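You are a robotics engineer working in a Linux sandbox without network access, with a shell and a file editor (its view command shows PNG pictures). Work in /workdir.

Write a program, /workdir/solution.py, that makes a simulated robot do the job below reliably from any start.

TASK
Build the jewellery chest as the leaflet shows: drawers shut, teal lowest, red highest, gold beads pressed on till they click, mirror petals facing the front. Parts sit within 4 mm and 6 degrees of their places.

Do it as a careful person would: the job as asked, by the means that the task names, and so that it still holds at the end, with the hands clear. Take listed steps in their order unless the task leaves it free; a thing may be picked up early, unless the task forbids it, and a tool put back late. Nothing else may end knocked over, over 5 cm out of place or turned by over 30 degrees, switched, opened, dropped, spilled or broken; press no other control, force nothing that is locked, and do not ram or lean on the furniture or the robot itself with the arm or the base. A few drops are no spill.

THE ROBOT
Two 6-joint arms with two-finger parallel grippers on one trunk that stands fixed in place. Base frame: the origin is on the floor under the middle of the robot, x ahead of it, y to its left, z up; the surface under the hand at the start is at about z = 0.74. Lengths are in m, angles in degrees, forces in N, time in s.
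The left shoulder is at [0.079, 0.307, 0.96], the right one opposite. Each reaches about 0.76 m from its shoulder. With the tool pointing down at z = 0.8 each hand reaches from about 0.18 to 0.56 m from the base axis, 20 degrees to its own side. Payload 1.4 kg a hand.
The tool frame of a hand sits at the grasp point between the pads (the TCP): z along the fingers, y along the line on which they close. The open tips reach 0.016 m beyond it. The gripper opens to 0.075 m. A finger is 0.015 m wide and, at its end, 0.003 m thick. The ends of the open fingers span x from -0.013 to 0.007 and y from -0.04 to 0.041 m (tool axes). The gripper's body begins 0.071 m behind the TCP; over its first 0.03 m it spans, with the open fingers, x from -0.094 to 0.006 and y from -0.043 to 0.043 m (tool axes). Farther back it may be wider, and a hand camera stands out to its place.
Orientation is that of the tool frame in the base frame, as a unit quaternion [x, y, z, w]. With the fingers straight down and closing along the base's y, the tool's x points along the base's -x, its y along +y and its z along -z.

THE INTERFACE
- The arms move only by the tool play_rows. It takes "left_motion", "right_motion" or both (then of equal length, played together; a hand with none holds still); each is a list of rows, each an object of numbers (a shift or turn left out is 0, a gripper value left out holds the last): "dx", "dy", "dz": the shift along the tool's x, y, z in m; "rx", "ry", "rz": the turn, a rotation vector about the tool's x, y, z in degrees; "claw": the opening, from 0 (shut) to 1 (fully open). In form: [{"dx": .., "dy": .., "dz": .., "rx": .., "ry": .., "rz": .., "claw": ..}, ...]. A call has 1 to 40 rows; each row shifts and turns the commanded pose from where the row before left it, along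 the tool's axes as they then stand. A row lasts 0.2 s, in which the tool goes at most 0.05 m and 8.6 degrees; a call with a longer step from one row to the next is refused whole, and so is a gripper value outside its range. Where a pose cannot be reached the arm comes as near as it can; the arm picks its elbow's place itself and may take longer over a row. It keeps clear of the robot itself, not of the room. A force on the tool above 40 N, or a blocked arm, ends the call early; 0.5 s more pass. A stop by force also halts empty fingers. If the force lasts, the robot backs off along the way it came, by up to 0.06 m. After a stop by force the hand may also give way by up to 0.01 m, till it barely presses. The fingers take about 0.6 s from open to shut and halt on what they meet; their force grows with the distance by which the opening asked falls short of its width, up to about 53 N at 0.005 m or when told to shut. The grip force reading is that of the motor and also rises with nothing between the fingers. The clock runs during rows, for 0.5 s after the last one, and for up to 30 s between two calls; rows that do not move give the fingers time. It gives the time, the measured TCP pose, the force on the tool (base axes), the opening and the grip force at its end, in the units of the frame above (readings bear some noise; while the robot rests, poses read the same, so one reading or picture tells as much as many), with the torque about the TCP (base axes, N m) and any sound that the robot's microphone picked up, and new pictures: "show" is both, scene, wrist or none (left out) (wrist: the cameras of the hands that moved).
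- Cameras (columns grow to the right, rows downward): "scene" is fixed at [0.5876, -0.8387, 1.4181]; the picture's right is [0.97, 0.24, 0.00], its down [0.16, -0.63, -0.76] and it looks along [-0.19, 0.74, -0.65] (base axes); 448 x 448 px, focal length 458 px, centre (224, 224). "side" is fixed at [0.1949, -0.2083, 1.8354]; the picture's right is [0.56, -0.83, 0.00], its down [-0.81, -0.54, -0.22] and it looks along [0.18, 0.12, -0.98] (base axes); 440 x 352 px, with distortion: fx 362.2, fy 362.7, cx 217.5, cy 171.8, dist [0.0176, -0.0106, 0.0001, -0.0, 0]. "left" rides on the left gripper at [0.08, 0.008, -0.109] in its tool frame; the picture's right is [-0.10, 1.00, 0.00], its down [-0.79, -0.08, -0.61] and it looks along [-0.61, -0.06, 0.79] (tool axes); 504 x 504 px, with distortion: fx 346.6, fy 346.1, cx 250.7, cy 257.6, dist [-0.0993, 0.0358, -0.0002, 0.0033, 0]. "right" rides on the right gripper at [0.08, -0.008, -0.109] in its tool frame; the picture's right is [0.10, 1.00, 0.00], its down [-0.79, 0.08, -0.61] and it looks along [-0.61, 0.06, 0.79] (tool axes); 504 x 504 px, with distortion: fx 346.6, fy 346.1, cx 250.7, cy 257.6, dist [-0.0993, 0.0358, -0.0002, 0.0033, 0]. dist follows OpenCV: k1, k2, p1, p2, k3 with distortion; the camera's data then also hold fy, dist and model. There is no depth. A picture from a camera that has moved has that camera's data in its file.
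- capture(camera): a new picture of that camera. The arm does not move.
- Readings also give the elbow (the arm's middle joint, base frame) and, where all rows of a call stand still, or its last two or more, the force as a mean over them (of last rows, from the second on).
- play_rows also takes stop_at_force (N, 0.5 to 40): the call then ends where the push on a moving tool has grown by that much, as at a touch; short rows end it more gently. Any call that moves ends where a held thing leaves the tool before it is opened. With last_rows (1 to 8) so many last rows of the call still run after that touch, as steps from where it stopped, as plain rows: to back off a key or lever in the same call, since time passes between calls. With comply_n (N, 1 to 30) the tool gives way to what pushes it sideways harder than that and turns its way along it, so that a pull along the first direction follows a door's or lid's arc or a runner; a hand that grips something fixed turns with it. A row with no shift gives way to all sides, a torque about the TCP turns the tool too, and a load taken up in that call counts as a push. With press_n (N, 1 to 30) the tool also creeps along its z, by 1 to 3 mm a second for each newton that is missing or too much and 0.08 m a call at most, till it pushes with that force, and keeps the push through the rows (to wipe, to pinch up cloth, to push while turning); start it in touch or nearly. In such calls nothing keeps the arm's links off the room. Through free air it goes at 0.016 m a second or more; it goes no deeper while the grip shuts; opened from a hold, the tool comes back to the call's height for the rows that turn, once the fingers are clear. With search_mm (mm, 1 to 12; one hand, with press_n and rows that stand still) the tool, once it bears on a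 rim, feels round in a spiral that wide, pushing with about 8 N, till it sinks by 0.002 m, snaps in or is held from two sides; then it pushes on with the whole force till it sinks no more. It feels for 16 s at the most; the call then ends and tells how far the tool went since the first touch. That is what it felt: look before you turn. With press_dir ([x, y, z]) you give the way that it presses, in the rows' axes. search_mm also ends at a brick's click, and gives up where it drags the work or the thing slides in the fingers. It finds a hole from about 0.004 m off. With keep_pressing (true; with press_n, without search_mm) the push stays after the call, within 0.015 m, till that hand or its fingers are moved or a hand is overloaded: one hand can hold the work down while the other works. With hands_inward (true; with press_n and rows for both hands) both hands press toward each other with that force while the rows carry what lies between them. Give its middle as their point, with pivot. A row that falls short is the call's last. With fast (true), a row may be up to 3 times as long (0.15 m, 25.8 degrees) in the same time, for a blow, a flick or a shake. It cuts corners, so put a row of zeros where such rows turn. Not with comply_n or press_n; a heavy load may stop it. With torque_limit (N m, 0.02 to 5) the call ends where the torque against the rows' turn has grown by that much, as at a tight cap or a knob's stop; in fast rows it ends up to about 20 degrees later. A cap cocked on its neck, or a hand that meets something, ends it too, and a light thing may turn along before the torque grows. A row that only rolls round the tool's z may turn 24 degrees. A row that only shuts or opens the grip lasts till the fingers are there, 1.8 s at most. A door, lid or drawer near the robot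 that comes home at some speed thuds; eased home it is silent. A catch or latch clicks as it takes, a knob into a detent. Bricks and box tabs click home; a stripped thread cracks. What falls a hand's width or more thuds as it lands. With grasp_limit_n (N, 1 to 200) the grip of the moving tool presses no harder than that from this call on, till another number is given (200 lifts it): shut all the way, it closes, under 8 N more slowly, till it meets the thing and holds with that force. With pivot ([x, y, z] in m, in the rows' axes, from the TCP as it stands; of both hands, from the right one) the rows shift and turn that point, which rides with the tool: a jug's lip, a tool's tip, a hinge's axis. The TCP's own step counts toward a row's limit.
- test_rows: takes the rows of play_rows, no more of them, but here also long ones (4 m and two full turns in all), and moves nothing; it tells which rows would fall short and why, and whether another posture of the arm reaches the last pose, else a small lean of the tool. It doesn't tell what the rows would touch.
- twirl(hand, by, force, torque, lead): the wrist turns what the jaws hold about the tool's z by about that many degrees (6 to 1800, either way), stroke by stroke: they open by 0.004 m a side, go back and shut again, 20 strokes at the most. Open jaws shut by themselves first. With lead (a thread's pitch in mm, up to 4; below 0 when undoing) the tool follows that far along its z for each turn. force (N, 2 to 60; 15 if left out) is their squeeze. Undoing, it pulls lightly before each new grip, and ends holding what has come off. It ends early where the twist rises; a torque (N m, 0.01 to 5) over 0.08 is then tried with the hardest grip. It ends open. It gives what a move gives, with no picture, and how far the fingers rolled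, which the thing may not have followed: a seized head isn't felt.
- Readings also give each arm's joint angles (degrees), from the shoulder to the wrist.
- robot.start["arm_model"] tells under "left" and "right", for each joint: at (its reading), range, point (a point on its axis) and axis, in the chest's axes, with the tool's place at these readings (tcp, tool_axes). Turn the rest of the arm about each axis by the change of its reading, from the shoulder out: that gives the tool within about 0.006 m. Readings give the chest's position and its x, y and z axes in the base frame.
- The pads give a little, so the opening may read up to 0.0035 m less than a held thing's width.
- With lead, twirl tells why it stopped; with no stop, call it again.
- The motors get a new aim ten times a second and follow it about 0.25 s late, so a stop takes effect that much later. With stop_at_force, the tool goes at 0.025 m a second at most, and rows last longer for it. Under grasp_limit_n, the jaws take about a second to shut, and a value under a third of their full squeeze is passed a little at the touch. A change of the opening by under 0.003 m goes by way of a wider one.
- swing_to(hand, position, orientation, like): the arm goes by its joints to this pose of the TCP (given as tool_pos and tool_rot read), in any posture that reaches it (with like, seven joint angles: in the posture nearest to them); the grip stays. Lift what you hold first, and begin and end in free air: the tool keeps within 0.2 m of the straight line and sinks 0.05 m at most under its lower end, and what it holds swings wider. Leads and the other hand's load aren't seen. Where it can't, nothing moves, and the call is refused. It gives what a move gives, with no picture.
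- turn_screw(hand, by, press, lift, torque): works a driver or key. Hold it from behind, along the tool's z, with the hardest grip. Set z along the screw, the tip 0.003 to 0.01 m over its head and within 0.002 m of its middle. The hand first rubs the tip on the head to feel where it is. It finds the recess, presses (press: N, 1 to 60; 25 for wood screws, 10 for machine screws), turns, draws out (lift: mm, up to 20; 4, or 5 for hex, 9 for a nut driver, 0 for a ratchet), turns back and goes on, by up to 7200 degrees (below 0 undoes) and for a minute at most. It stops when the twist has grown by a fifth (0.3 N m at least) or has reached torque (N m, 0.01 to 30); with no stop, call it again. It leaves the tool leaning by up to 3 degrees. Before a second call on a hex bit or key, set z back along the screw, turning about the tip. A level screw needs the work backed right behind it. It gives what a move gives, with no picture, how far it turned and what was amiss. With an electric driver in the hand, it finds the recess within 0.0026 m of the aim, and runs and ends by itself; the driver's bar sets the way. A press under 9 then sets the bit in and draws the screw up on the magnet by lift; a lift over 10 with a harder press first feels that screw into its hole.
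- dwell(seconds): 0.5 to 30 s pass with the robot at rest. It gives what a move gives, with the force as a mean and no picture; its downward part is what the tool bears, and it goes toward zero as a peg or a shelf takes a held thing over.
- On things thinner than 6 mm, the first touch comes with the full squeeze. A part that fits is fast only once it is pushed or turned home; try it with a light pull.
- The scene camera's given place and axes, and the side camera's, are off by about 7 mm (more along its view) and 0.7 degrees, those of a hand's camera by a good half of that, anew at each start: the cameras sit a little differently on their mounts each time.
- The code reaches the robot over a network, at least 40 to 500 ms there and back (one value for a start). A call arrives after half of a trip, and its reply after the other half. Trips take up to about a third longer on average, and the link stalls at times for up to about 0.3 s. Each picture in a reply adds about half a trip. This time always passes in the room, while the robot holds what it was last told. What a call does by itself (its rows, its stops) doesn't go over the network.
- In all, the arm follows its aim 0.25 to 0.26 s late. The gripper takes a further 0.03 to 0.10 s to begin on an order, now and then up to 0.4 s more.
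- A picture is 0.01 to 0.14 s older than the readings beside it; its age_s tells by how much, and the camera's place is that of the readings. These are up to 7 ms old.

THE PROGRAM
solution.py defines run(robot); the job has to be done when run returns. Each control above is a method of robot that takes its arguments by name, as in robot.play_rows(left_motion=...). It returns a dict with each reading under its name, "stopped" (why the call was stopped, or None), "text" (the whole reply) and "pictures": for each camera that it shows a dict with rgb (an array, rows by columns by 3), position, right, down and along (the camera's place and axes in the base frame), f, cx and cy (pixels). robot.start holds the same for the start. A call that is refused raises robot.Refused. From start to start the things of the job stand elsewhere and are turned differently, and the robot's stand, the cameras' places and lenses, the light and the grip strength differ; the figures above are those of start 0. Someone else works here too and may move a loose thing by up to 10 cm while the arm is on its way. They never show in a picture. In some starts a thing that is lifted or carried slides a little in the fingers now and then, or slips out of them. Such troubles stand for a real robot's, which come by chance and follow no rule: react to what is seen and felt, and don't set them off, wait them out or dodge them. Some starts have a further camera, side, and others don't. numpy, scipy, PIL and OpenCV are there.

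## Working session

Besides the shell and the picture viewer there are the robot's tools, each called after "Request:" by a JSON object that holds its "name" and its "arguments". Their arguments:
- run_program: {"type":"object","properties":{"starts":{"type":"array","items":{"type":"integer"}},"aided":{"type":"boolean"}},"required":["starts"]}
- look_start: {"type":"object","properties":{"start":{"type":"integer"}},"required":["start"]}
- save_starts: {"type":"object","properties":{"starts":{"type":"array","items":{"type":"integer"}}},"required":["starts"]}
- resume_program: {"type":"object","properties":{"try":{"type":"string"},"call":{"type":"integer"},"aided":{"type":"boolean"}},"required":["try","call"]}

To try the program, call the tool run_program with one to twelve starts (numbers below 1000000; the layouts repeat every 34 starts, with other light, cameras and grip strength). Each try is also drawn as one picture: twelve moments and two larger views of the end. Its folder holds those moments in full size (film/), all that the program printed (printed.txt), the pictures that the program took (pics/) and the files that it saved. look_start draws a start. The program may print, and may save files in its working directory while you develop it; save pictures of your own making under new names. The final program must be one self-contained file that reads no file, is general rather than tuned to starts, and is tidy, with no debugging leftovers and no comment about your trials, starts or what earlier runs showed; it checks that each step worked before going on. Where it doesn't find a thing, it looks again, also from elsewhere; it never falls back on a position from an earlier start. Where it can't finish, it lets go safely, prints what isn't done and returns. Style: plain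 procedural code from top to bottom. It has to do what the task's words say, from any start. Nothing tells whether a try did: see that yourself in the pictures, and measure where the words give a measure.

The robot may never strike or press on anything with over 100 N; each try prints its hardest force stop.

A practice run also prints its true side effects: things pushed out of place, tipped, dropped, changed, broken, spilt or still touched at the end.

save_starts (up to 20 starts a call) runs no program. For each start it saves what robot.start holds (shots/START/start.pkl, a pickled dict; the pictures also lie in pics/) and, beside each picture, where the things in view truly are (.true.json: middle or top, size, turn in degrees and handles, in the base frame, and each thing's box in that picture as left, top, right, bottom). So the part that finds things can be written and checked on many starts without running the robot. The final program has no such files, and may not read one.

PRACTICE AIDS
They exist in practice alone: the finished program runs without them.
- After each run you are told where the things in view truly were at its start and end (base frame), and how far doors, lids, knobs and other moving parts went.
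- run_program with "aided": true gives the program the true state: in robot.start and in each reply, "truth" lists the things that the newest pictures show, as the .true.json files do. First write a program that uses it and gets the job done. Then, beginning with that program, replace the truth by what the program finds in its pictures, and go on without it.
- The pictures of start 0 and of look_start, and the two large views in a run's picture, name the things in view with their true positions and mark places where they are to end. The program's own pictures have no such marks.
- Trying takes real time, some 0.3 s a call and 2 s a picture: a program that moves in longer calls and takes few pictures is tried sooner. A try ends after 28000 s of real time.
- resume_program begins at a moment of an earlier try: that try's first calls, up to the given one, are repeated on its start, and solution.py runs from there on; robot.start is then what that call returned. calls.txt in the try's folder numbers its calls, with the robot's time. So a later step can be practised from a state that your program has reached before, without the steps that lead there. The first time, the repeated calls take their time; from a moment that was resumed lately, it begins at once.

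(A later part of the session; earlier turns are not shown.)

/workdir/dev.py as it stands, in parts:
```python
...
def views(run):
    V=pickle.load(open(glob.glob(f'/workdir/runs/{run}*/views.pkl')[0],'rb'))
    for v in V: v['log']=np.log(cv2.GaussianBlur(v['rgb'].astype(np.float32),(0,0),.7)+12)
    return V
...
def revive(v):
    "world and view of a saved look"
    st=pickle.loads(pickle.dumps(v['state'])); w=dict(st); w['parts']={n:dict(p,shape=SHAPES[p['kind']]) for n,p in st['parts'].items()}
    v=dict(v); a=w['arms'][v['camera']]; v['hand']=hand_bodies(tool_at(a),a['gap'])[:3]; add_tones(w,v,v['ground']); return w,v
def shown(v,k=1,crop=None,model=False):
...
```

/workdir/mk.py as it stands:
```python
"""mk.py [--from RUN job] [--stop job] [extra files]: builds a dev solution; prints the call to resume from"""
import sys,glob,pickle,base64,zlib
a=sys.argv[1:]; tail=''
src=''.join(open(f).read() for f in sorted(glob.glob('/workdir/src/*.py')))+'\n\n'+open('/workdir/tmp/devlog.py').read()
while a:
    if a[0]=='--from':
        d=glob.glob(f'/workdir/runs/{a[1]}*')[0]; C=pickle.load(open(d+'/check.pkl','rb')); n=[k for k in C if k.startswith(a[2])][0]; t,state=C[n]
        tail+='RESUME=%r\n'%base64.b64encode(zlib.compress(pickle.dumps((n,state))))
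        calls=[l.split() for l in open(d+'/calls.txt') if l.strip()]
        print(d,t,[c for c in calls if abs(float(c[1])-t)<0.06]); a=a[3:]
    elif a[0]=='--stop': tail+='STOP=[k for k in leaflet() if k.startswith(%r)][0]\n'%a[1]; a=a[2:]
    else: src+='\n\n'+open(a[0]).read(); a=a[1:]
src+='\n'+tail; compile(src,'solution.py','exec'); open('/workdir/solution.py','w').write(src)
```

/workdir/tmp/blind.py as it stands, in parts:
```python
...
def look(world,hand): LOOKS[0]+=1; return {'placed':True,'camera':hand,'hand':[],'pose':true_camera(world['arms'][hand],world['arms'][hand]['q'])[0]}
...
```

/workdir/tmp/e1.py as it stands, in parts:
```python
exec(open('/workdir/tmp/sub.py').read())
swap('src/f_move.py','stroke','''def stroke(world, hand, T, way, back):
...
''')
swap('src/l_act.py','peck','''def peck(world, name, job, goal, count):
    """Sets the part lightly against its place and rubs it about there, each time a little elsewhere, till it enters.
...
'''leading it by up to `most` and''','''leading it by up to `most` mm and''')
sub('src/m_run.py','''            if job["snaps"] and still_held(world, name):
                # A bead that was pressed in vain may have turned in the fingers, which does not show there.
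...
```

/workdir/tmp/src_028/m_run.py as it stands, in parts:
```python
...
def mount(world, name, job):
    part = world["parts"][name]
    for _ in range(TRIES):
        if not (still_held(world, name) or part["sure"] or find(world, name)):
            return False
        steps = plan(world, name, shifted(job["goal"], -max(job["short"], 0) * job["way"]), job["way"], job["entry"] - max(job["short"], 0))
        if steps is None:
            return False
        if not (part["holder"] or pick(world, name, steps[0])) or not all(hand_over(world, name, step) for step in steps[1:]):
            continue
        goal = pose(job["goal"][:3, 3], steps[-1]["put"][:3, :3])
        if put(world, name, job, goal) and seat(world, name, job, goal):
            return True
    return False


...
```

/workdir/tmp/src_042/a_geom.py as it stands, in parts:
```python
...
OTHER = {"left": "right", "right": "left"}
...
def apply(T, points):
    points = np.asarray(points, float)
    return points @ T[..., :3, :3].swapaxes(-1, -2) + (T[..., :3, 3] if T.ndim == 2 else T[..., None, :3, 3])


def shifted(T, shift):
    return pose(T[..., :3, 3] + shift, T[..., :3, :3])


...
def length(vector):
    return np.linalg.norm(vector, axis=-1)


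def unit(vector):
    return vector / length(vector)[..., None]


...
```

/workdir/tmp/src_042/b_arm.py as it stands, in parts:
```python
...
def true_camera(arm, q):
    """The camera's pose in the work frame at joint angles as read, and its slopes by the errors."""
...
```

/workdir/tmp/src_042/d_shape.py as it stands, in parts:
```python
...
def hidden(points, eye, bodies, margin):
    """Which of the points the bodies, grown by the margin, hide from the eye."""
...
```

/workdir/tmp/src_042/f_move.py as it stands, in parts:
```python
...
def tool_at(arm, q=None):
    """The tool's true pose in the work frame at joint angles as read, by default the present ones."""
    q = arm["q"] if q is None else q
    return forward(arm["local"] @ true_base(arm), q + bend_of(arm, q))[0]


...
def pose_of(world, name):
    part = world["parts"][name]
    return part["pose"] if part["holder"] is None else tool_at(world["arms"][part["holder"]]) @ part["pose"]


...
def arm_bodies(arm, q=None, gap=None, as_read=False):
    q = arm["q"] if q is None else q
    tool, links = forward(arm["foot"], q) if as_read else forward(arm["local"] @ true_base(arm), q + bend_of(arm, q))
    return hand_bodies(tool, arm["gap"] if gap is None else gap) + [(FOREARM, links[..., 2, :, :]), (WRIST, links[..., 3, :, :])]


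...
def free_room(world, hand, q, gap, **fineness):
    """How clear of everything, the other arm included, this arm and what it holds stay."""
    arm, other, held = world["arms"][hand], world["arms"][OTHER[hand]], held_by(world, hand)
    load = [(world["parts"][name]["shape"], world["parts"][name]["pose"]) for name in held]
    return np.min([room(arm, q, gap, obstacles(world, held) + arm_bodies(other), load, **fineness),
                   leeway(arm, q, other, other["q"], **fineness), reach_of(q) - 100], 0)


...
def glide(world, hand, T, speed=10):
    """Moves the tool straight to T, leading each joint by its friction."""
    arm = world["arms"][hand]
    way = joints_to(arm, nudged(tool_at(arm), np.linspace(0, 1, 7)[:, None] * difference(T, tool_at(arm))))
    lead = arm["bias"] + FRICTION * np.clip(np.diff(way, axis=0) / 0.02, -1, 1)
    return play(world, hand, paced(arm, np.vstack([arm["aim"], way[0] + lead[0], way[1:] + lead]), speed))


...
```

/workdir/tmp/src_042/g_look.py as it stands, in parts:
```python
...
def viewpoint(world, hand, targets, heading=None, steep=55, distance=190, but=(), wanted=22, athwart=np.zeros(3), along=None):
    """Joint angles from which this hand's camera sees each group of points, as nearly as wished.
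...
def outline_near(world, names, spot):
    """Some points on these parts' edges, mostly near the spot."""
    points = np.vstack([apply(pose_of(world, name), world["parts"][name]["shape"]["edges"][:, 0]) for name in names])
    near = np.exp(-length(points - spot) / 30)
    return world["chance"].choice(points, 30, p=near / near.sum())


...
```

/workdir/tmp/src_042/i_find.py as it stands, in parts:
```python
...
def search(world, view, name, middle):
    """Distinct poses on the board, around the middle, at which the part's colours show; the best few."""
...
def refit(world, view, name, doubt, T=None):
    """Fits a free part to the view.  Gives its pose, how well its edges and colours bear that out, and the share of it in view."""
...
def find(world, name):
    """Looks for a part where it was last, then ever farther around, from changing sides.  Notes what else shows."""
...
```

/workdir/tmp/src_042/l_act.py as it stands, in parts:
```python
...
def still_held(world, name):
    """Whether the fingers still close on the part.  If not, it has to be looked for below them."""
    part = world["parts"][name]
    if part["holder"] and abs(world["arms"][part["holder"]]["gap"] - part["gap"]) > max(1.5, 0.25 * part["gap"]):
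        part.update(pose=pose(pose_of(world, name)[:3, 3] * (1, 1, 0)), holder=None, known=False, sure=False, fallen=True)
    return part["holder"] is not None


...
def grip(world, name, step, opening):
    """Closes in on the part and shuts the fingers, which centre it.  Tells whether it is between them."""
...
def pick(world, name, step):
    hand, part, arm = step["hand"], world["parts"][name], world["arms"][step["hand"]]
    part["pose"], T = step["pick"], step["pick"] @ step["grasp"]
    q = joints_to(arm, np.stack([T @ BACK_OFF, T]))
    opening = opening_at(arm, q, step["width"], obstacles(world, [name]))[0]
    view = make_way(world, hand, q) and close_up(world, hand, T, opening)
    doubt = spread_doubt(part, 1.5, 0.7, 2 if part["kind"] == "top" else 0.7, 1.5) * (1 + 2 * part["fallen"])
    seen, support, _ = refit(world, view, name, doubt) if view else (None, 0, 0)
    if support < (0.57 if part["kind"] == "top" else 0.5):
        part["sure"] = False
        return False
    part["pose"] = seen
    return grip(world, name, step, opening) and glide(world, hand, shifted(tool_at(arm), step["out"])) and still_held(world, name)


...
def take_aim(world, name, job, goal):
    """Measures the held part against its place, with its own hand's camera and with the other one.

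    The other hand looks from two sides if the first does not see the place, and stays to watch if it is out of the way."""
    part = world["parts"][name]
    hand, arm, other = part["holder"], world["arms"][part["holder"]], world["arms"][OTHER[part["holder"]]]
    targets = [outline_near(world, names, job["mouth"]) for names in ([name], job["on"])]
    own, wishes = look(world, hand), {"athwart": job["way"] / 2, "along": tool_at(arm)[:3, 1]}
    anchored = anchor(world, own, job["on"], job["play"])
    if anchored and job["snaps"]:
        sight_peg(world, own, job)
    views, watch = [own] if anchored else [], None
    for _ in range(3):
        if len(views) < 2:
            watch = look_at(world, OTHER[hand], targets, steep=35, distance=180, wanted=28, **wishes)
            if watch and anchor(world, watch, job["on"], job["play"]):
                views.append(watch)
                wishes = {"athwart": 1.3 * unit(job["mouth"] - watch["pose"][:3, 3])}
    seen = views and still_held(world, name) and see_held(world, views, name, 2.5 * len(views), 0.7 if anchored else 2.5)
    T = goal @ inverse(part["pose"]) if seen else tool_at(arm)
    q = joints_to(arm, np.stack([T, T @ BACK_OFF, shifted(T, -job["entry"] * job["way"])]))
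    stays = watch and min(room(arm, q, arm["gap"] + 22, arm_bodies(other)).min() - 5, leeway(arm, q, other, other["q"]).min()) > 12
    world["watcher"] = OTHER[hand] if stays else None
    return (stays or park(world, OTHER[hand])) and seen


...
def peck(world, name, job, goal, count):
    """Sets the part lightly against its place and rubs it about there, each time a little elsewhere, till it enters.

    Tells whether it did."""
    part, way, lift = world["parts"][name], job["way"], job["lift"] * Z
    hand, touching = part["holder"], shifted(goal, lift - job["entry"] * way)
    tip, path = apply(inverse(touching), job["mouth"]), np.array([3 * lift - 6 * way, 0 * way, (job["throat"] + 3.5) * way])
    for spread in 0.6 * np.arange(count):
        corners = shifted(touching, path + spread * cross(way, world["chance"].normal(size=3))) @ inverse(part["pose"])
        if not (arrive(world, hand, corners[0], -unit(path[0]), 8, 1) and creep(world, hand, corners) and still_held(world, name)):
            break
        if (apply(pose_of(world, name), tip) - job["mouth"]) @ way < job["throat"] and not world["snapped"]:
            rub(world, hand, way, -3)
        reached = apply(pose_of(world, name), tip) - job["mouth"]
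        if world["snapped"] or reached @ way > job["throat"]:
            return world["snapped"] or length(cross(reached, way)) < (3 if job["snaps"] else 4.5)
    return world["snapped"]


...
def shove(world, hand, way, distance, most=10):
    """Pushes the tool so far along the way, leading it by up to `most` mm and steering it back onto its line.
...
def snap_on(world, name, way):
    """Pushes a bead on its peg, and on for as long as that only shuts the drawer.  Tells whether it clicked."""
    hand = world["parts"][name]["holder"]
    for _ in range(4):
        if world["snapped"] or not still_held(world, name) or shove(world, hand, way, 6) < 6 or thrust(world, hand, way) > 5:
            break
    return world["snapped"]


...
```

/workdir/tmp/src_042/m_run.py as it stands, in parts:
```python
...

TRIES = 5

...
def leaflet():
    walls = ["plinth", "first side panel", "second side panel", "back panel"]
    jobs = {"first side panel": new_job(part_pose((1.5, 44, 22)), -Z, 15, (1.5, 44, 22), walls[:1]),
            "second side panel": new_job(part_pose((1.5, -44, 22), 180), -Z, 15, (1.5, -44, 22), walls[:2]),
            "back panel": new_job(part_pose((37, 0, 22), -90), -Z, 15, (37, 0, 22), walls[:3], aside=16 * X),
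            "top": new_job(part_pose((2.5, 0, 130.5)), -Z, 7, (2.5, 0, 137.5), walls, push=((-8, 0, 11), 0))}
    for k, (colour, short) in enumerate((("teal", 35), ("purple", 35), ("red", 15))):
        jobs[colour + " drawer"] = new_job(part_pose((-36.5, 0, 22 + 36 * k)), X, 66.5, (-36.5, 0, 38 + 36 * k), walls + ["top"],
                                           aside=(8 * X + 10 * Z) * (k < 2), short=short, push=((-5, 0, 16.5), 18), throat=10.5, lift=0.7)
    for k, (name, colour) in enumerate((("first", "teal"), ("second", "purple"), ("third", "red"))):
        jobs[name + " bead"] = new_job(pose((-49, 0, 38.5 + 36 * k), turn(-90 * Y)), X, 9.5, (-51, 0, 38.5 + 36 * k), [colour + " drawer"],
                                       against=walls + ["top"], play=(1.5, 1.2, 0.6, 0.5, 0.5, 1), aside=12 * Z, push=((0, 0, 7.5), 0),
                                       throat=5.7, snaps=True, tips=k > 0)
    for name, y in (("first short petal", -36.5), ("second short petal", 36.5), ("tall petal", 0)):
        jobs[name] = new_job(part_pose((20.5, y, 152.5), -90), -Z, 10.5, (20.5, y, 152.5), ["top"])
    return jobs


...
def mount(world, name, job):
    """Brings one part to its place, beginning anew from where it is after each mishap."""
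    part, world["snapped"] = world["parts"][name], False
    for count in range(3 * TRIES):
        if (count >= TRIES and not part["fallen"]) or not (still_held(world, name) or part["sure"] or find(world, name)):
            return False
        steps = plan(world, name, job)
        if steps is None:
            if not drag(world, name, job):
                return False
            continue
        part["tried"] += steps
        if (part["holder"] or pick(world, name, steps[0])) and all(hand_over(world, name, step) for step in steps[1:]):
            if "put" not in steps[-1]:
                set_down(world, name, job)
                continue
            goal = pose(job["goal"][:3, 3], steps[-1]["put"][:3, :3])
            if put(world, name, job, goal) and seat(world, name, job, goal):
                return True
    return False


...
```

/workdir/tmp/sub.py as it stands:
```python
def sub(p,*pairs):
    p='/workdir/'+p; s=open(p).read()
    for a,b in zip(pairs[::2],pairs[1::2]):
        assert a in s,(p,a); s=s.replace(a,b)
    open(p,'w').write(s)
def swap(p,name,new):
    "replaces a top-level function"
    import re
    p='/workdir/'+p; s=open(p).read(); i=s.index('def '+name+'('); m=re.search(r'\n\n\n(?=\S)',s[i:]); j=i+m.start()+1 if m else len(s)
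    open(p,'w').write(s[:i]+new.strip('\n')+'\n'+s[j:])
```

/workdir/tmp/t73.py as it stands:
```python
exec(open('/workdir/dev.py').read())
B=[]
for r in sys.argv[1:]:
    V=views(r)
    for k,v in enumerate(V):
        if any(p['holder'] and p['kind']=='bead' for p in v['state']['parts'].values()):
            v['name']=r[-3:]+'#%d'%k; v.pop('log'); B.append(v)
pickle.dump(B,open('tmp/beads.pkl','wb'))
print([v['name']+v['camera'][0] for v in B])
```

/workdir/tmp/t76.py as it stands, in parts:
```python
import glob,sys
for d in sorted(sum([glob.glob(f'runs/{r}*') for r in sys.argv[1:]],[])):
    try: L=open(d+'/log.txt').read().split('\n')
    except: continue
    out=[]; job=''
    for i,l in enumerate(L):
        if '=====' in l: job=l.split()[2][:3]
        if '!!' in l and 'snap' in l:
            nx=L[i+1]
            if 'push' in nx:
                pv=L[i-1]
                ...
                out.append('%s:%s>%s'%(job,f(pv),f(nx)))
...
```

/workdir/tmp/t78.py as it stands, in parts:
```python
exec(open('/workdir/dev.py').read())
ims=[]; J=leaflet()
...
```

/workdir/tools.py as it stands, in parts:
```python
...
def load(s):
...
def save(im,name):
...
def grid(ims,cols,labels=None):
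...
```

```bash
cd /workdir && python tmp/t76.py 042 043; W=130 ./lg 043_start252 "===== second short" 34 | grep -v claw; W=130 ./lg 043_start256 "===== top" 50 | grep -v claw
```

```text
042_start206 fir:peck sec:->5.5/-4.0 thi:->5/-3.3
042_start212 fir:->4.6/-5.9 sec:->6.4/-4.4 thi:->4.8/-4.5
042_start227 fir:->4.8/-5.8 sec:->5/-8.0 thi:->5.1/-5.3
042_start234 fir:peck sec:->6.3/-3.3 thi:peck
043_start243 fir:rub sec:3.4/-2.2>5.3/-3.3 thi:->5.2/-1.9
043_start249 fir:->4.8/-6.4 sec:->5.1/-6.8 sec:? sec:1.8/-2.4>4.8/-4.8 thi:->3.5/-3.7
043_start251 fir:->4.2/-3.0 sec:rub thi:->5.1/-2.6
043_start252 fir:->5/-5.5 sec:->6.4/-4.1 thi:->4.8/-3.0
043_start256 fir:4.7/-2.3>8.2/-4.1 sec:->5/-1.3 thi:->5.3/-5.2
043_start257 fir:->4.2/-8.4 sec:peck thi:peck
043_start266 fir:->4.5/-9.6 sec:->5.1/-4.8 thi:->4.8/-6.4
043_start270 fir:->6.9/-4.1 sec:->6.6/-7.5 thi:->5.3/-5.3
1013 ===== second short petal
1013 plan second short petal 1.2s [('right', 0, -5, 30, 0.0, 0.7, -0.7, 26)] 
1013 > pick second short petal
 1028 look#70 r  [0.9 -0.4 0 -0.1 0 -0.1]
 1028 fit 70 short [0 0 0 0 0 0] 0.00
1028 < pick False 
1028 > find second short petal
 1038 look#71 l  [-1.6 0.6 -1.7 -0.1 0 0]
 1038 fit 71 short [-0.6 0.3 -0.1 0.3 -0.2 0.3] 0.81
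1038 plan second short petal 1.6s [('right', 0, -5, 30, 0.0, 0.7, -0.7, 26)] 
1038 > pick second short petal
 1052 look#72 r  [1 -0.4 -0.1 0.1 0 -0.1]
 1052 fit 72 short [0 0 0 0 0 0] 0.00
1052 < pick False 
1052 > find second short petal
 1061 look#73 l  [-1.2 0.7 -0.3 -0.1 -0.1 0.1]
 1061 fit 73 short [0.3 -0.2 -0.1 -0.2 -0.3 0.3] 0.87
1061 plan second short petal 1.4s [('left', -1, 0, 44, 0.3, 0.0, -1.0, 5), ('right', 7, 0, 0, -1.0, 0.0, -0.0, 5), ('left', -6, 0,
1061 > pick second short petal
 1067 look#74 l  [-0.8 0.1 -0.4 -0.2 0.1 0]
 1067 fit 74 short [1.3 0 0 0.2 -0.1 0.4] 0.96
1076 > hand_over second short petal
 1088 look#75 r  [-1.6 0.6 -0.5 -0.1 -0.3 -0.2]
 1088 fit 75 short [0.2 1.6 2 0.6 -0.4 -0.3] 0.97
 1095 look#76 r  [-0.6 -0.6 0.4 0.2 -0.2 0]
 1095 fit 76 short [-0.4 0.2 -0.2 0 -0.1 -0.2] 0.80
1106 > hand_over second short petal
 1120 look#77 l  [-1.2 0.7 0.8 0.1 -0.3 0.2]
 1120 fit 77 short [-1.8 -1.1 1 0.6 0 2.3] 0.77
 1127 look#78 l  [-1.2 2 0.8 0 -0.1 0.1]
 1127 fit 78 short [0 1 2.3 0.2 1.4 -0.1] 0.89
337 ===== top
337 plan top 1.7s [('left', 18, -3, 30, 0.0, 0.3, -1.0, 18), ('right', -19, 44, 6, -0.9, -0.5, 0.0, 11), ('left', -37, -1, 6, 1.0,
337 > pick top
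 350 look#26 l  [-1.6 -0.5 0 0.3 -0.1 0.2]
 350 fit 26 top [-0.1 -1.9 0 0.6 0.5 1.3] 0.13
350 < pick False 
350 > find top
 359 look#27 l  [-0.9 -0.5 -0.3 0.1 -0.2 0.2]
 359 fit 27 top [1.2 -1.9 0.1 0.3 0.1 0.8] 0.13
 359 fit 27 top [2.7 -4.5 -0.3 0.2 2 -12.5] 0.48
 359 fit 27 top [-2.1 -2 -0.7 -0.3 1.5 0.2] 0.74
 359 fit 27 top [-4.4 1.9 -0.4 1.4 0.1 -7.1] 0.37
 359 fit 27 top [-7.3 -4.7 -1 -0.9 -2.2 5.8] 0.29
359 plan top 0.9s [('left', 18, -33, 30, 0.0, 0.3, -1.0, 18), ('right', -37, 1, 6, 0.9, -0.5, 0.0, 11), ('left', 18, 34, 29, 0.0, 
359 > pick top
 366 look#28 l  [-0.2 0.3 1.3 0 0.1 0]
 366 fit 28 top [-1.3 1.9 -0.6 -0.4 1.5 -0.8] 0.61
375 < pick False 
375 > find top
 378 look#29 l  [0.3 -1.5 -0.2 0.2 0 -0.1]
 378 fit 29 top [-7.7 -0.7 0 0 0 2.6] 0.53
 378 fit 29 top [-5.5 -1.5 -4.4 -1.3 0.5 2.4] 0.58
 378 fit 29 top [-6.4 -2.6 0 0 0 6.7] 0.85
 378 fit 29 top [-3 -3.9 -6.1 -2.3 0.1 6.2] 0.90
 378 fit 29 top [0.6 -8.6 0 0 0 -0.8] 0.36
 378 fit 29 top [2.7 1 3.4 0.5 -17.3 -4.1] 0.44
 378 fit 29 top [-1.3 -3.8 0 0 0 3.1] 0.32
 378 fit 29 top [0.7 -7.5 4.7 0 -7.9 1.7] 0.32
 378 fit 29 top [0.3 -0.7 0 0 0 6.9] 0.26
 378 fit 29 top [1.3 -3.3 2.3 -4.4 -4.4 -1.6] 0.27
 378 fit 29 top [5.9 7.4 0 0 0 8.1] 0.32
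 378 fit 29 top [6.3 8.3 2.4 -5.4 -2.8 7.6] 0.43
 378 fit 29 top [6.5 -6.2 0 0 0 -13.3] 0.47
 378 fit 29 top [5 -7.3 2 -2.7 5.7 -14.1] 0.63
378 plan top 1.9s [('left', 18, -3, 30, 0.0, 0.3, -1.0, 18), ('right', -36, -2, 6, 0.3, 1.0, 0.0, 11), ('left', 18, 0, 28, 0.0, -0
378 > pick top
 389 look#30 l  [-0.5 1.6 1.6 0 0.1 -0.1]
 389 fit 30 top [0.9 -1.1 -1.9 -1.1 3.1 -0.7] 0.66
406 > hand_over top
 419 look#31 r  [-1.2 2 2.1 0 -0.1 0.2]
 419 fit 31 top [4.3 6 -6.6 2.9 -0.7 0.1] 0.82
 430 look#32 r  [-0.6 -1.3 1.3 0 -0.1 -0.1]
 430 fit 32 top [0.2 2 -0.1 -0.8 0.6 -0.3] 0.79
442 > hand_over top
 458 look#33 l  [-0.5 3.8 1.7 -0.1 -0.3 0.3]
 458 fit 33 top [0 -2.8 3.2 0.1 0 0] 0.87
```

```bash
cd /workdir && cat > tmp/t81.py <<'E'
exec(open('/workdir/dev.py').read())
ims=[]
for a in sys.argv[1:]:
    run,ks=a.split(':'); V=views(run)
    for k in ks.split(','):
        m=k.endswith('m'); k=k.rstrip('m')
        im=np.ascontiguousarray(cv2.resize(shown(V[int(k)],1,model=m),(400,400),interpolation=cv2.INTER_AREA)); cv2.putText(im,run[-3:]+' '+k,(3,14),0,.5,(255,255,0)); ims.append(im)
save(grid(ims,4),'b1.png')
E
python tmp/t81.py 043_start252:70m 043_start256:28,30 042_start234:17m; W=130 ./lg 043_start256 "===== top" 70 | tail -20 | grep -v claw; awk '/===== top/{on=1} on' runs/043_start256/log.txt | sed -n '17,27p' | cut -c1-120
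```

```text
469 < hand_over False 
469 plan top 0.3s [('right', -38, 2, 7, 0.3, 1.0, -0.0, 9), ('left', 18, 34, 29, 0.0, -0.3, -1.0, 18)] 
469 > hand_over top
 483 look#34 l  [-0.3 0.8 0.2 -0.4 0 -0.4]
 483 fit 34 top [-1.3 1 -0.8 -0.1 -0.1 0.1] 0.92
 491 look#35 l  [-1.1 -0.1 2.1 -0.3 -0.4 0.2]
 491 fit 35 top [0.3 0.8 1.8 0.1 -1 0.7] 0.93
501 > put top T[2.5 0 130.5 0 0 0]
 513 > take_aim top T[2.5 0 130.5 0 0 0]
  513 look#36 l  [-2.1 0.4 0.8 -0.3 0.1 -0.2]
  513 fit 36 plinth [0 0 0 0 0 0] 0.00
  522 look#37 r UNPLACED None
  522 fit 37 plinth [2 -2.5 0.3 0.1 0 -1] 0.87
  528 look#38 r UNPLACED None
  528 fit 38 plinth [-0.1 -1 -0.4 -0.2 0 0.2] 0.88
  528 fit 37 38 top [-0.7 -2.5 -1.1 0.5 1.1 0.6] 0.82
 528 > peck top T[2.5 0 130.5 0 0 0] 2
  534 stroke l from [0.3 0.5 6.3] tip [-1 0.6 -7.1] F [2.2, -0.6, 1.2]
359 > pick top
 366 stroke l [-0.1 0.4 -0.9 0 -0.2 -0.2] 
 366 look#28 l  [-0.2 0.3 1.3 0 0.1 0]
 366 fit 28 top [-1.3 1.9 -0.6 -0.4 1.5 -0.8] 0.61
 366 > grip top 40.00
  369 stroke l [5.6 2.2 2.3 0.5 -0.6 0.1] 
  372 stroke l [-0.4 0 1.3 0 0.1 0] 
  373 claw left 0.00 -> 16.70
375 < pick False 
375 > find top
 378 look#29 l  [0.3 -1.5 -0.2 0.2 0 -0.1]
```

View /workdir/tmp/b1.png

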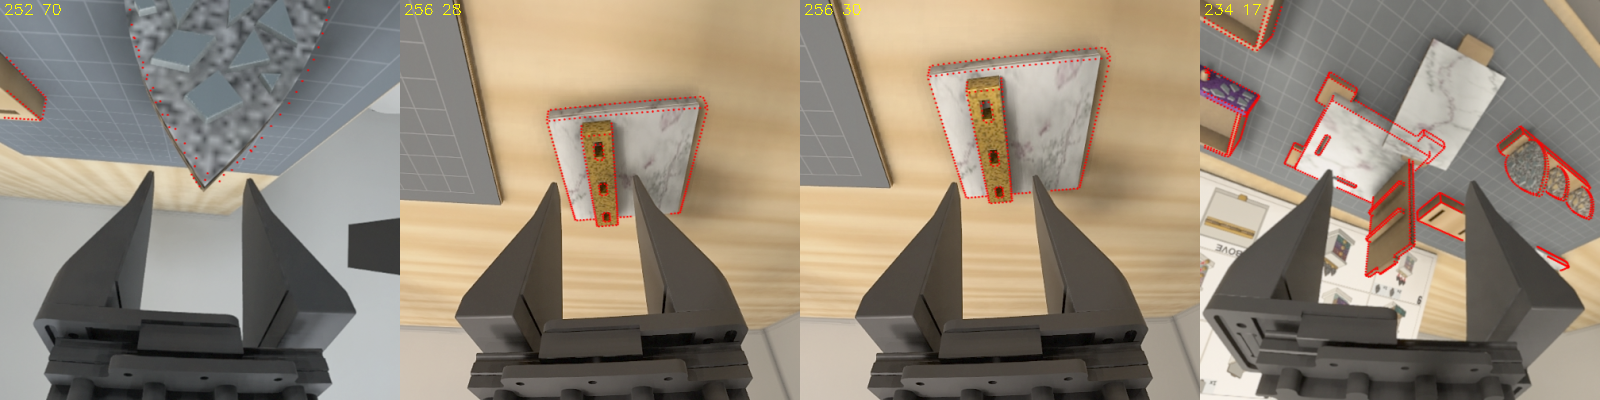

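```bash
cd /workdir && cat > tmp/e2.py <<'E'
exec(open('/workdir/tmp/sub.py').read())
sub('src/l_act.py',
'''{"athwart": job["way"] / 2, "along": tool_at(arm)[:3, 1]}''','''{"athwart": job["way"] / 2, "along": None if job["snaps"] else tool_at(arm)[:3, 1]}''',
'''(job["throat"] + 3.5) * way])''','''min(job["throat"] + 3.5, job["entry"]) * way])''',
'''        if (apply(pose_of(world, name), tip) - job["mouth"]) @ way < job["throat"] and not world["snapped"]:
''','''        # Rubbing would slide a bead off the tip of its peg.
        if (apply(pose_of(world, name), tip) - job["mouth"]) @ way < job["throat"] and not job["snaps"]:
''',
'''shove(world, hand, way, 6) < 6''','''shove(world, hand, way, 5, 8.5) < 5''',
'''    seen, support, _ = refit(world, view, name, doubt) if view else (None, 0, 0)
    if support < (0.57 if part["kind"] == "top" else 0.5):
        part["sure"] = False
        return False
    part["pose"] = seen
    return grip(world, name, step, opening) and glide(world, hand, shifted(tool_at(arm), step["out"])) and still_held(world, name)
''','''    seen, support, share = refit(world, view, name, doubt) if view else (None, 0, 1)
    # A part that others hide from here is taken where it was seen last.
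    if support > (0.57 if part["kind"] == "top" else 0.5) or (share < 0.05 and view["placed"]):
        part["pose"] = seen
        if grip(world, name, step, opening):
            return glide(world, hand, shifted(tool_at(arm), step["out"])) and still_held(world, name)
    part["sure"] = False
    return False
''')
sub('src/m_run.py','throat=5.7','throat=6.7','TRIES = 5','TRIES = 15',
'''    for count in range(3 * TRIES):
        if (count >= TRIES and not part["fallen"]) or not (still_held(world, name) or part["sure"] or find(world, name)):''',
'''    for _ in range(TRIES):
        if not (still_held(world, name) or part["sure"] or find(world, name)):''')
E
python tmp/e2.py; cat > tmp/t82.py <<'E'
exec(open('/workdir/dev.py').read())
J=leaflet()
for a in sys.argv[1:]:
    run,ks=a.split(':'); V=views(run)
    for k in ks.split(','):
        w,v=revive(V[int(k)]); n,p=[(n,p) for n,p in w['parts'].items() if p['holder']][0]; job=J[n]; h=p['holder']; arm=w['arms'][h]; o=w['arms'][OTHER[h]]
        for along in (tool_at(arm)[:3,1],None,tool_at(arm)[:3,0]):
          out=''
          for r in range(3):
            T=[outline_near(w,names,job['mouth']) for names in ([n],job['on'])]
            q=viewpoint(w,OTHER[h],T,steep=35,distance=180,wanted=28,athwart=X/2,along=along)
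            c=true_camera(o,q)[0][:3,3]; scr=arm_bodies(arm)
            out+=' | %s %.0f vis %.2f'%(unit(job['mouth']-c).round(1),length(job['mouth']-c),1-hidden(T[0],c,scr,-.5).mean())
          print(run[-3:],n[:3],out)
E
python tmp/t82.py 043_start252:59 043_start249:64
```

```text
252 thi  | [ 0.  -1.  -0.1] 242 vis 0.67 | [ 0.3 -0.8 -0.5] 304 vis 0.60 | [ 0.4 -0.6 -0.7] 205 vis 0.63
252 thi  | [ 0.  -0.9 -0.5] 216 vis 0.77 | [ 0.1 -1.  -0.1] 247 vis 0.57 | [ 0.4 -0.5 -0.8] 228 vis 0.53
252 thi  | [ 0.3 -0.6 -0.8] 222 vis 0.63 | [ 0.5 -0.5 -0.7] 202 vis 0.47 | [ 0.4 -0.4 -0.8] 302 vis 0.73
249 sec  | [-0.1 -1.  -0.1] 251 vis 0.73 | [-0.1 -1.  -0.1] 283 vis 0.67 | [-0.  -1.  -0.2] 249 vis 0.80
249 sec  | [-0.  -1.  -0.2] 265 vis 0.73 | [-0.  -0.9 -0.5] 291 vis 0.97 | [ 0.2 -0.8 -0.6] 259 vis 0.90
249 sec  | [ 0.3 -0.7 -0.6] 323 vis 0.97 | [-0.1 -0.9 -0.5] 263 vis 0.83 | [ 0.1 -0.8 -0.6] 293 vis 1.00
```

```bash
cd /workdir && python tmp/t73.py $(ls runs | grep '^04[023]') > /dev/null; cat > tmp/t83.py <<'E'
exec(open('/workdir/dev.py').read())
B=pickle.load(open('tmp/beads.pkl','rb')); J=leaflet(); rows=[]
import re
for v in B:
    n,p=[(n,p) for n,p in v['state']['parts'].items() if p['holder'] and p['kind']=='bead'][0]
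    if p['holder']==v['camera']: continue
    s,k=v['name'].split('#'); L=open(glob.glob(f'runs/04*{s}/log.txt')[0]).read()
    m=re.search(r'fit %s bead \[(\S+) .*\] (\S+)'%k,L); d=re.search(r'fit %s (teal|red|purple) \[(\S+) .*\] (\S+)'%k,L)
    if not m: continue
    T=tool_at(v['state']['arms'][p['holder']]); r=unit(J[n]['mouth']-v['pose'][:3,3])
    rows.append((abs(r@T[:3,0]),'%s%s x%.1f w%.1f b%s %s'%(s,n[0],abs(r@T[:3,0]),r[0],m[1],m[2])))
print(' | '.join(r[1] for r in sorted(rows)))
E
python tmp/t83.py
```

```text
266t x0.0 w0.2 b0.3 0.87 | 234s x0.0 w0.4 b0 0.00 | 252t x0.0 w0.6 b0 0.00 | 210f x0.0 w0.1 b0 0.00 | 249t x0.1 w0.6 b0 0.00 | 249t x0.1 w0.2 b7.3 0.35 | 204t x0.1 w0.1 b-1.3 1.00 | 228t x0.1 w0.1 b-2.4 1.00 | 256t x0.1 w0.0 b0 0.00 | 228f x0.1 w0.2 b0 0.00 | 214f x0.1 w0.0 b-0.3 0.95 | 227t x0.1 w0.0 b-2.8 0.91 | 214f x0.2 w-0.1 b2.9 0.37 | 252t x0.2 w0.1 b-2 0.81 | 249t x0.2 w0.2 b-1 0.95 | 228s x0.3 w0.6 b-3.2 0.92 | 256s x0.3 w0.2 b-1 0.80 | 266f x0.3 w-0.1 b-1.5 0.77 | 243f x0.3 w0.1 b-0.2 1.00 | 228t x0.3 w0.4 b0 0.00 | 212t x0.3 w-0.1 b-5.4 0.85 | 214t x0.4 w0.2 b-0.1 0.00 | 227f x0.4 w-0.0 b-2.3 0.76 | 251t x0.4 w0.2 b-1.7 1.00 | 206f x0.4 w-0.0 b-1 0.94 | 228f x0.4 w-0.0 b-1.6 0.63 | 234t x0.4 w-0.1 b-3.1 0.60 | 214t x0.4 w0.1 b0 0.00 | 234f x0.4 w-0.0 b-0.9 0.79 | 252f x0.4 w-0.0 b-0.5 0.94 | 251f x0.4 w-0.0 b0.4 1.00 | 266t x0.4 w0.1 b-1 1.00 | 228f x0.5 w0.0 b-1 0.85 | 210s x0.5 w-0.1 b-2.1 0.71 | 249f x0.5 w0.0 b-2.1 1.00 | 256t x0.5 w0.3 b-1.6 1.00 | 204f x0.5 w-0.0 b-3.6 0.87 | 270f x0.5 w-0.0 b-1 0.92 | 210t x0.5 w0.1 b-2.3 0.90 | 256f x0.5 w0.1 b-2.2 1.00 | 214f x0.5 w-0.0 b-2.3 0.85 | 212f x0.5 w0.2 b-0.5 0.95 | 257f x0.5 w-0.0 b-1.4 0.90 | 234s x0.5 w-0.0 b-2.9 0.85 | 210s x0.5 w-0.1 b1.2 0.77 | 228f x0.6 w-0.0 b-0.8 0.70 | 228t x0.6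 w0.2 b0.8 0.49 | 270t x0.6 w-0.0 b-4.3 0.69 | 212f x0.6 w-0.0 b-0.7 0.96 | 270s x0.6 w0.2 b-1.3 0.89 | 206t x0.6 w0.1 b-4.2 0.95 | 257t x0.6 w-0.1 b-4.3 0.66 | 243t x0.6 w0.0 b-2.6 0.97 | 228t x0.6 w0.4 b4.7 0.54 | 257s x0.7 w-0.1 b-2 0.80 | 266s x0.7 w0.2 b-2.9 1.00 | 228t x0.7 w0.4 b-6 0.78 | 206s x0.7 w0.0 b-3 1.00 | 227s x0.7 w-0.0 b-3.2 0.51 | 249s x0.7 w0.1 b-2.2 0.64 | 251s x0.7 w-0.0 b-3 0.53 | 252s x0.7 w0.0 b-2.2 1.00 | 204s x0.8 w-0.0 b-2.8 0.80 | 249s x0.8 w0.3 b0 0.00 | 243s x0.8 w-0.0 b5.3 0.83 | 212s x0.8 w-0.0 b-5.2 0.65 | 243s x0.8 w-0.0 b-5.4 0.53 | 214s x0.9 w-0.0 b-3.7 0.72
```

```bash
cd /workdir && cat > tmp/e3.py <<'E'
exec(open('/workdir/tmp/sub.py').read())
sub('src/l_act.py',
'''    own, wishes = look(world, hand), {"athwart": job["way"] / 2, "along": None if job["snaps"] else tool_at(arm)[:3, 1]}''',
'''    # A bead shows only between the fingers; other parts are seen best face on.
    own, wishes = look(world, hand), {"athwart": job["way"] / 2, "along": tool_at(arm)[:3, 0 if job["snaps"] else 1]}''')
E
python tmp/e3.py; python mk.py; python tmp/lint.py | grep undefined; OMP_NUM_THREADS=1 timeout 400 python tmp/blind.py 12 -v -f "red drawer"
cat > smx <<'E'
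#!/bin/bash
# smx RUN : only the jobs with mishaps
/workdir/sm $1 | python3 -c "
import sys,re
for l in sys.stdin:
    if l.startswith('#'): print(l.strip()[-3:],end=':'); continue
    print(*[m for m in re.findall(r'\S+:\d+\([^)]*\)',l) if re.search('!|STOP|THUD|SHORT|take|pres\d|find',m)])
"
E
chmod +x smx
```

```text
undefined RESUME in run
12 [553. 100. 748.] [-493. -100.  212.] robot 486s looks 50 cpu {'travel': 17, 'viewpoint': 10, 'plan': 9, 'steady': 2}
   red drawer         ok r[-21 0 21] 1s
   first bead         ok r[4 0 12] 1s
   second bead        ok r[0 0 12] 1s | travel FAILED
   third bead         ok r[-1 0 12] 1s
   first short petal  ok l[-1 0 44] r[6 0 -4] l[-7 0 34] 2s
   second short petal ok l[0 -4 31] 1s
   tall petal         ok r[-7 0 51] l[0 0 -7] r[7 0 57] 2s
```

```bash
cd /workdir && cat > tmp/t84.py <<'E'
import sys,traceback
src=open('/workdir/tmp/blind.py').read()
a,b=src.split("TRIES=1; cache={}")
exec(a)
_t=travel
def travel(w,h,goal,claw=None):
    r=_t(w,h,goal,claw)
    if not r:
        arm=w['arms'][h]; print('FAIL',[f.name for f in traceback.extract_stack()[:-1] if f.name not in('g','<module>')],h,arm['q'].round(),goal.round(),free_room(w,h,np.array([arm['q'],goal]),max(arm['gap'],claw or 0),enough=75),tool_at(arm)[:3,3].round(),tool_at(arm,goal)[:3,3].round())
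    return r
exec("TRIES=1; cache={}"+b)
E
(OMP_NUM_THREADS=1 python tmp/t84.py 12 -f "red drawer" &  OMP_NUM_THREADS=1 python tmp/t84.py 24 10 -f "second bead"; wait); grep -c 'travel FAILED' runs/04[023]*/log.txt | grep -v ':0'; grep -c '< steady False' runs/04[023]*/log.txt | grep -v ':0'
```

```text
FAIL ['mount', 'seat', 'inspect', 'look_at'] right [ 65.  53.   7. -18. -73. -11.] [  7.  29. -24.  66.  35. -56.] [16.46 60.5 ] [-105.    9.   83.] [   2. -226.  258.]
24 [503.  50. 748.] [-443.  -50.  212.] robot 300s looks 30 cpu {'travel': 14, 'viewpoint': 8, 'plan': 10, 'steady': 2}
   second bead        ok r[1 0 12] 3s | travel FAILED
12 [553. 100. 748.] [-493. -100.  212.] robot 477s looks 46 cpu {'travel': 16, 'viewpoint': 9, 'plan': 10, 'steady': 2}

10 [553.   0. 748.] [-493.    0.  212.] robot 351s looks 33 cpu {'travel': 11, 'viewpoint': 6, 'plan': 7, 'steady': 2}

runs/040_start214/log.txt:1
runs/042_start234/log.txt:1
runs/043_start257/log.txt:2
```

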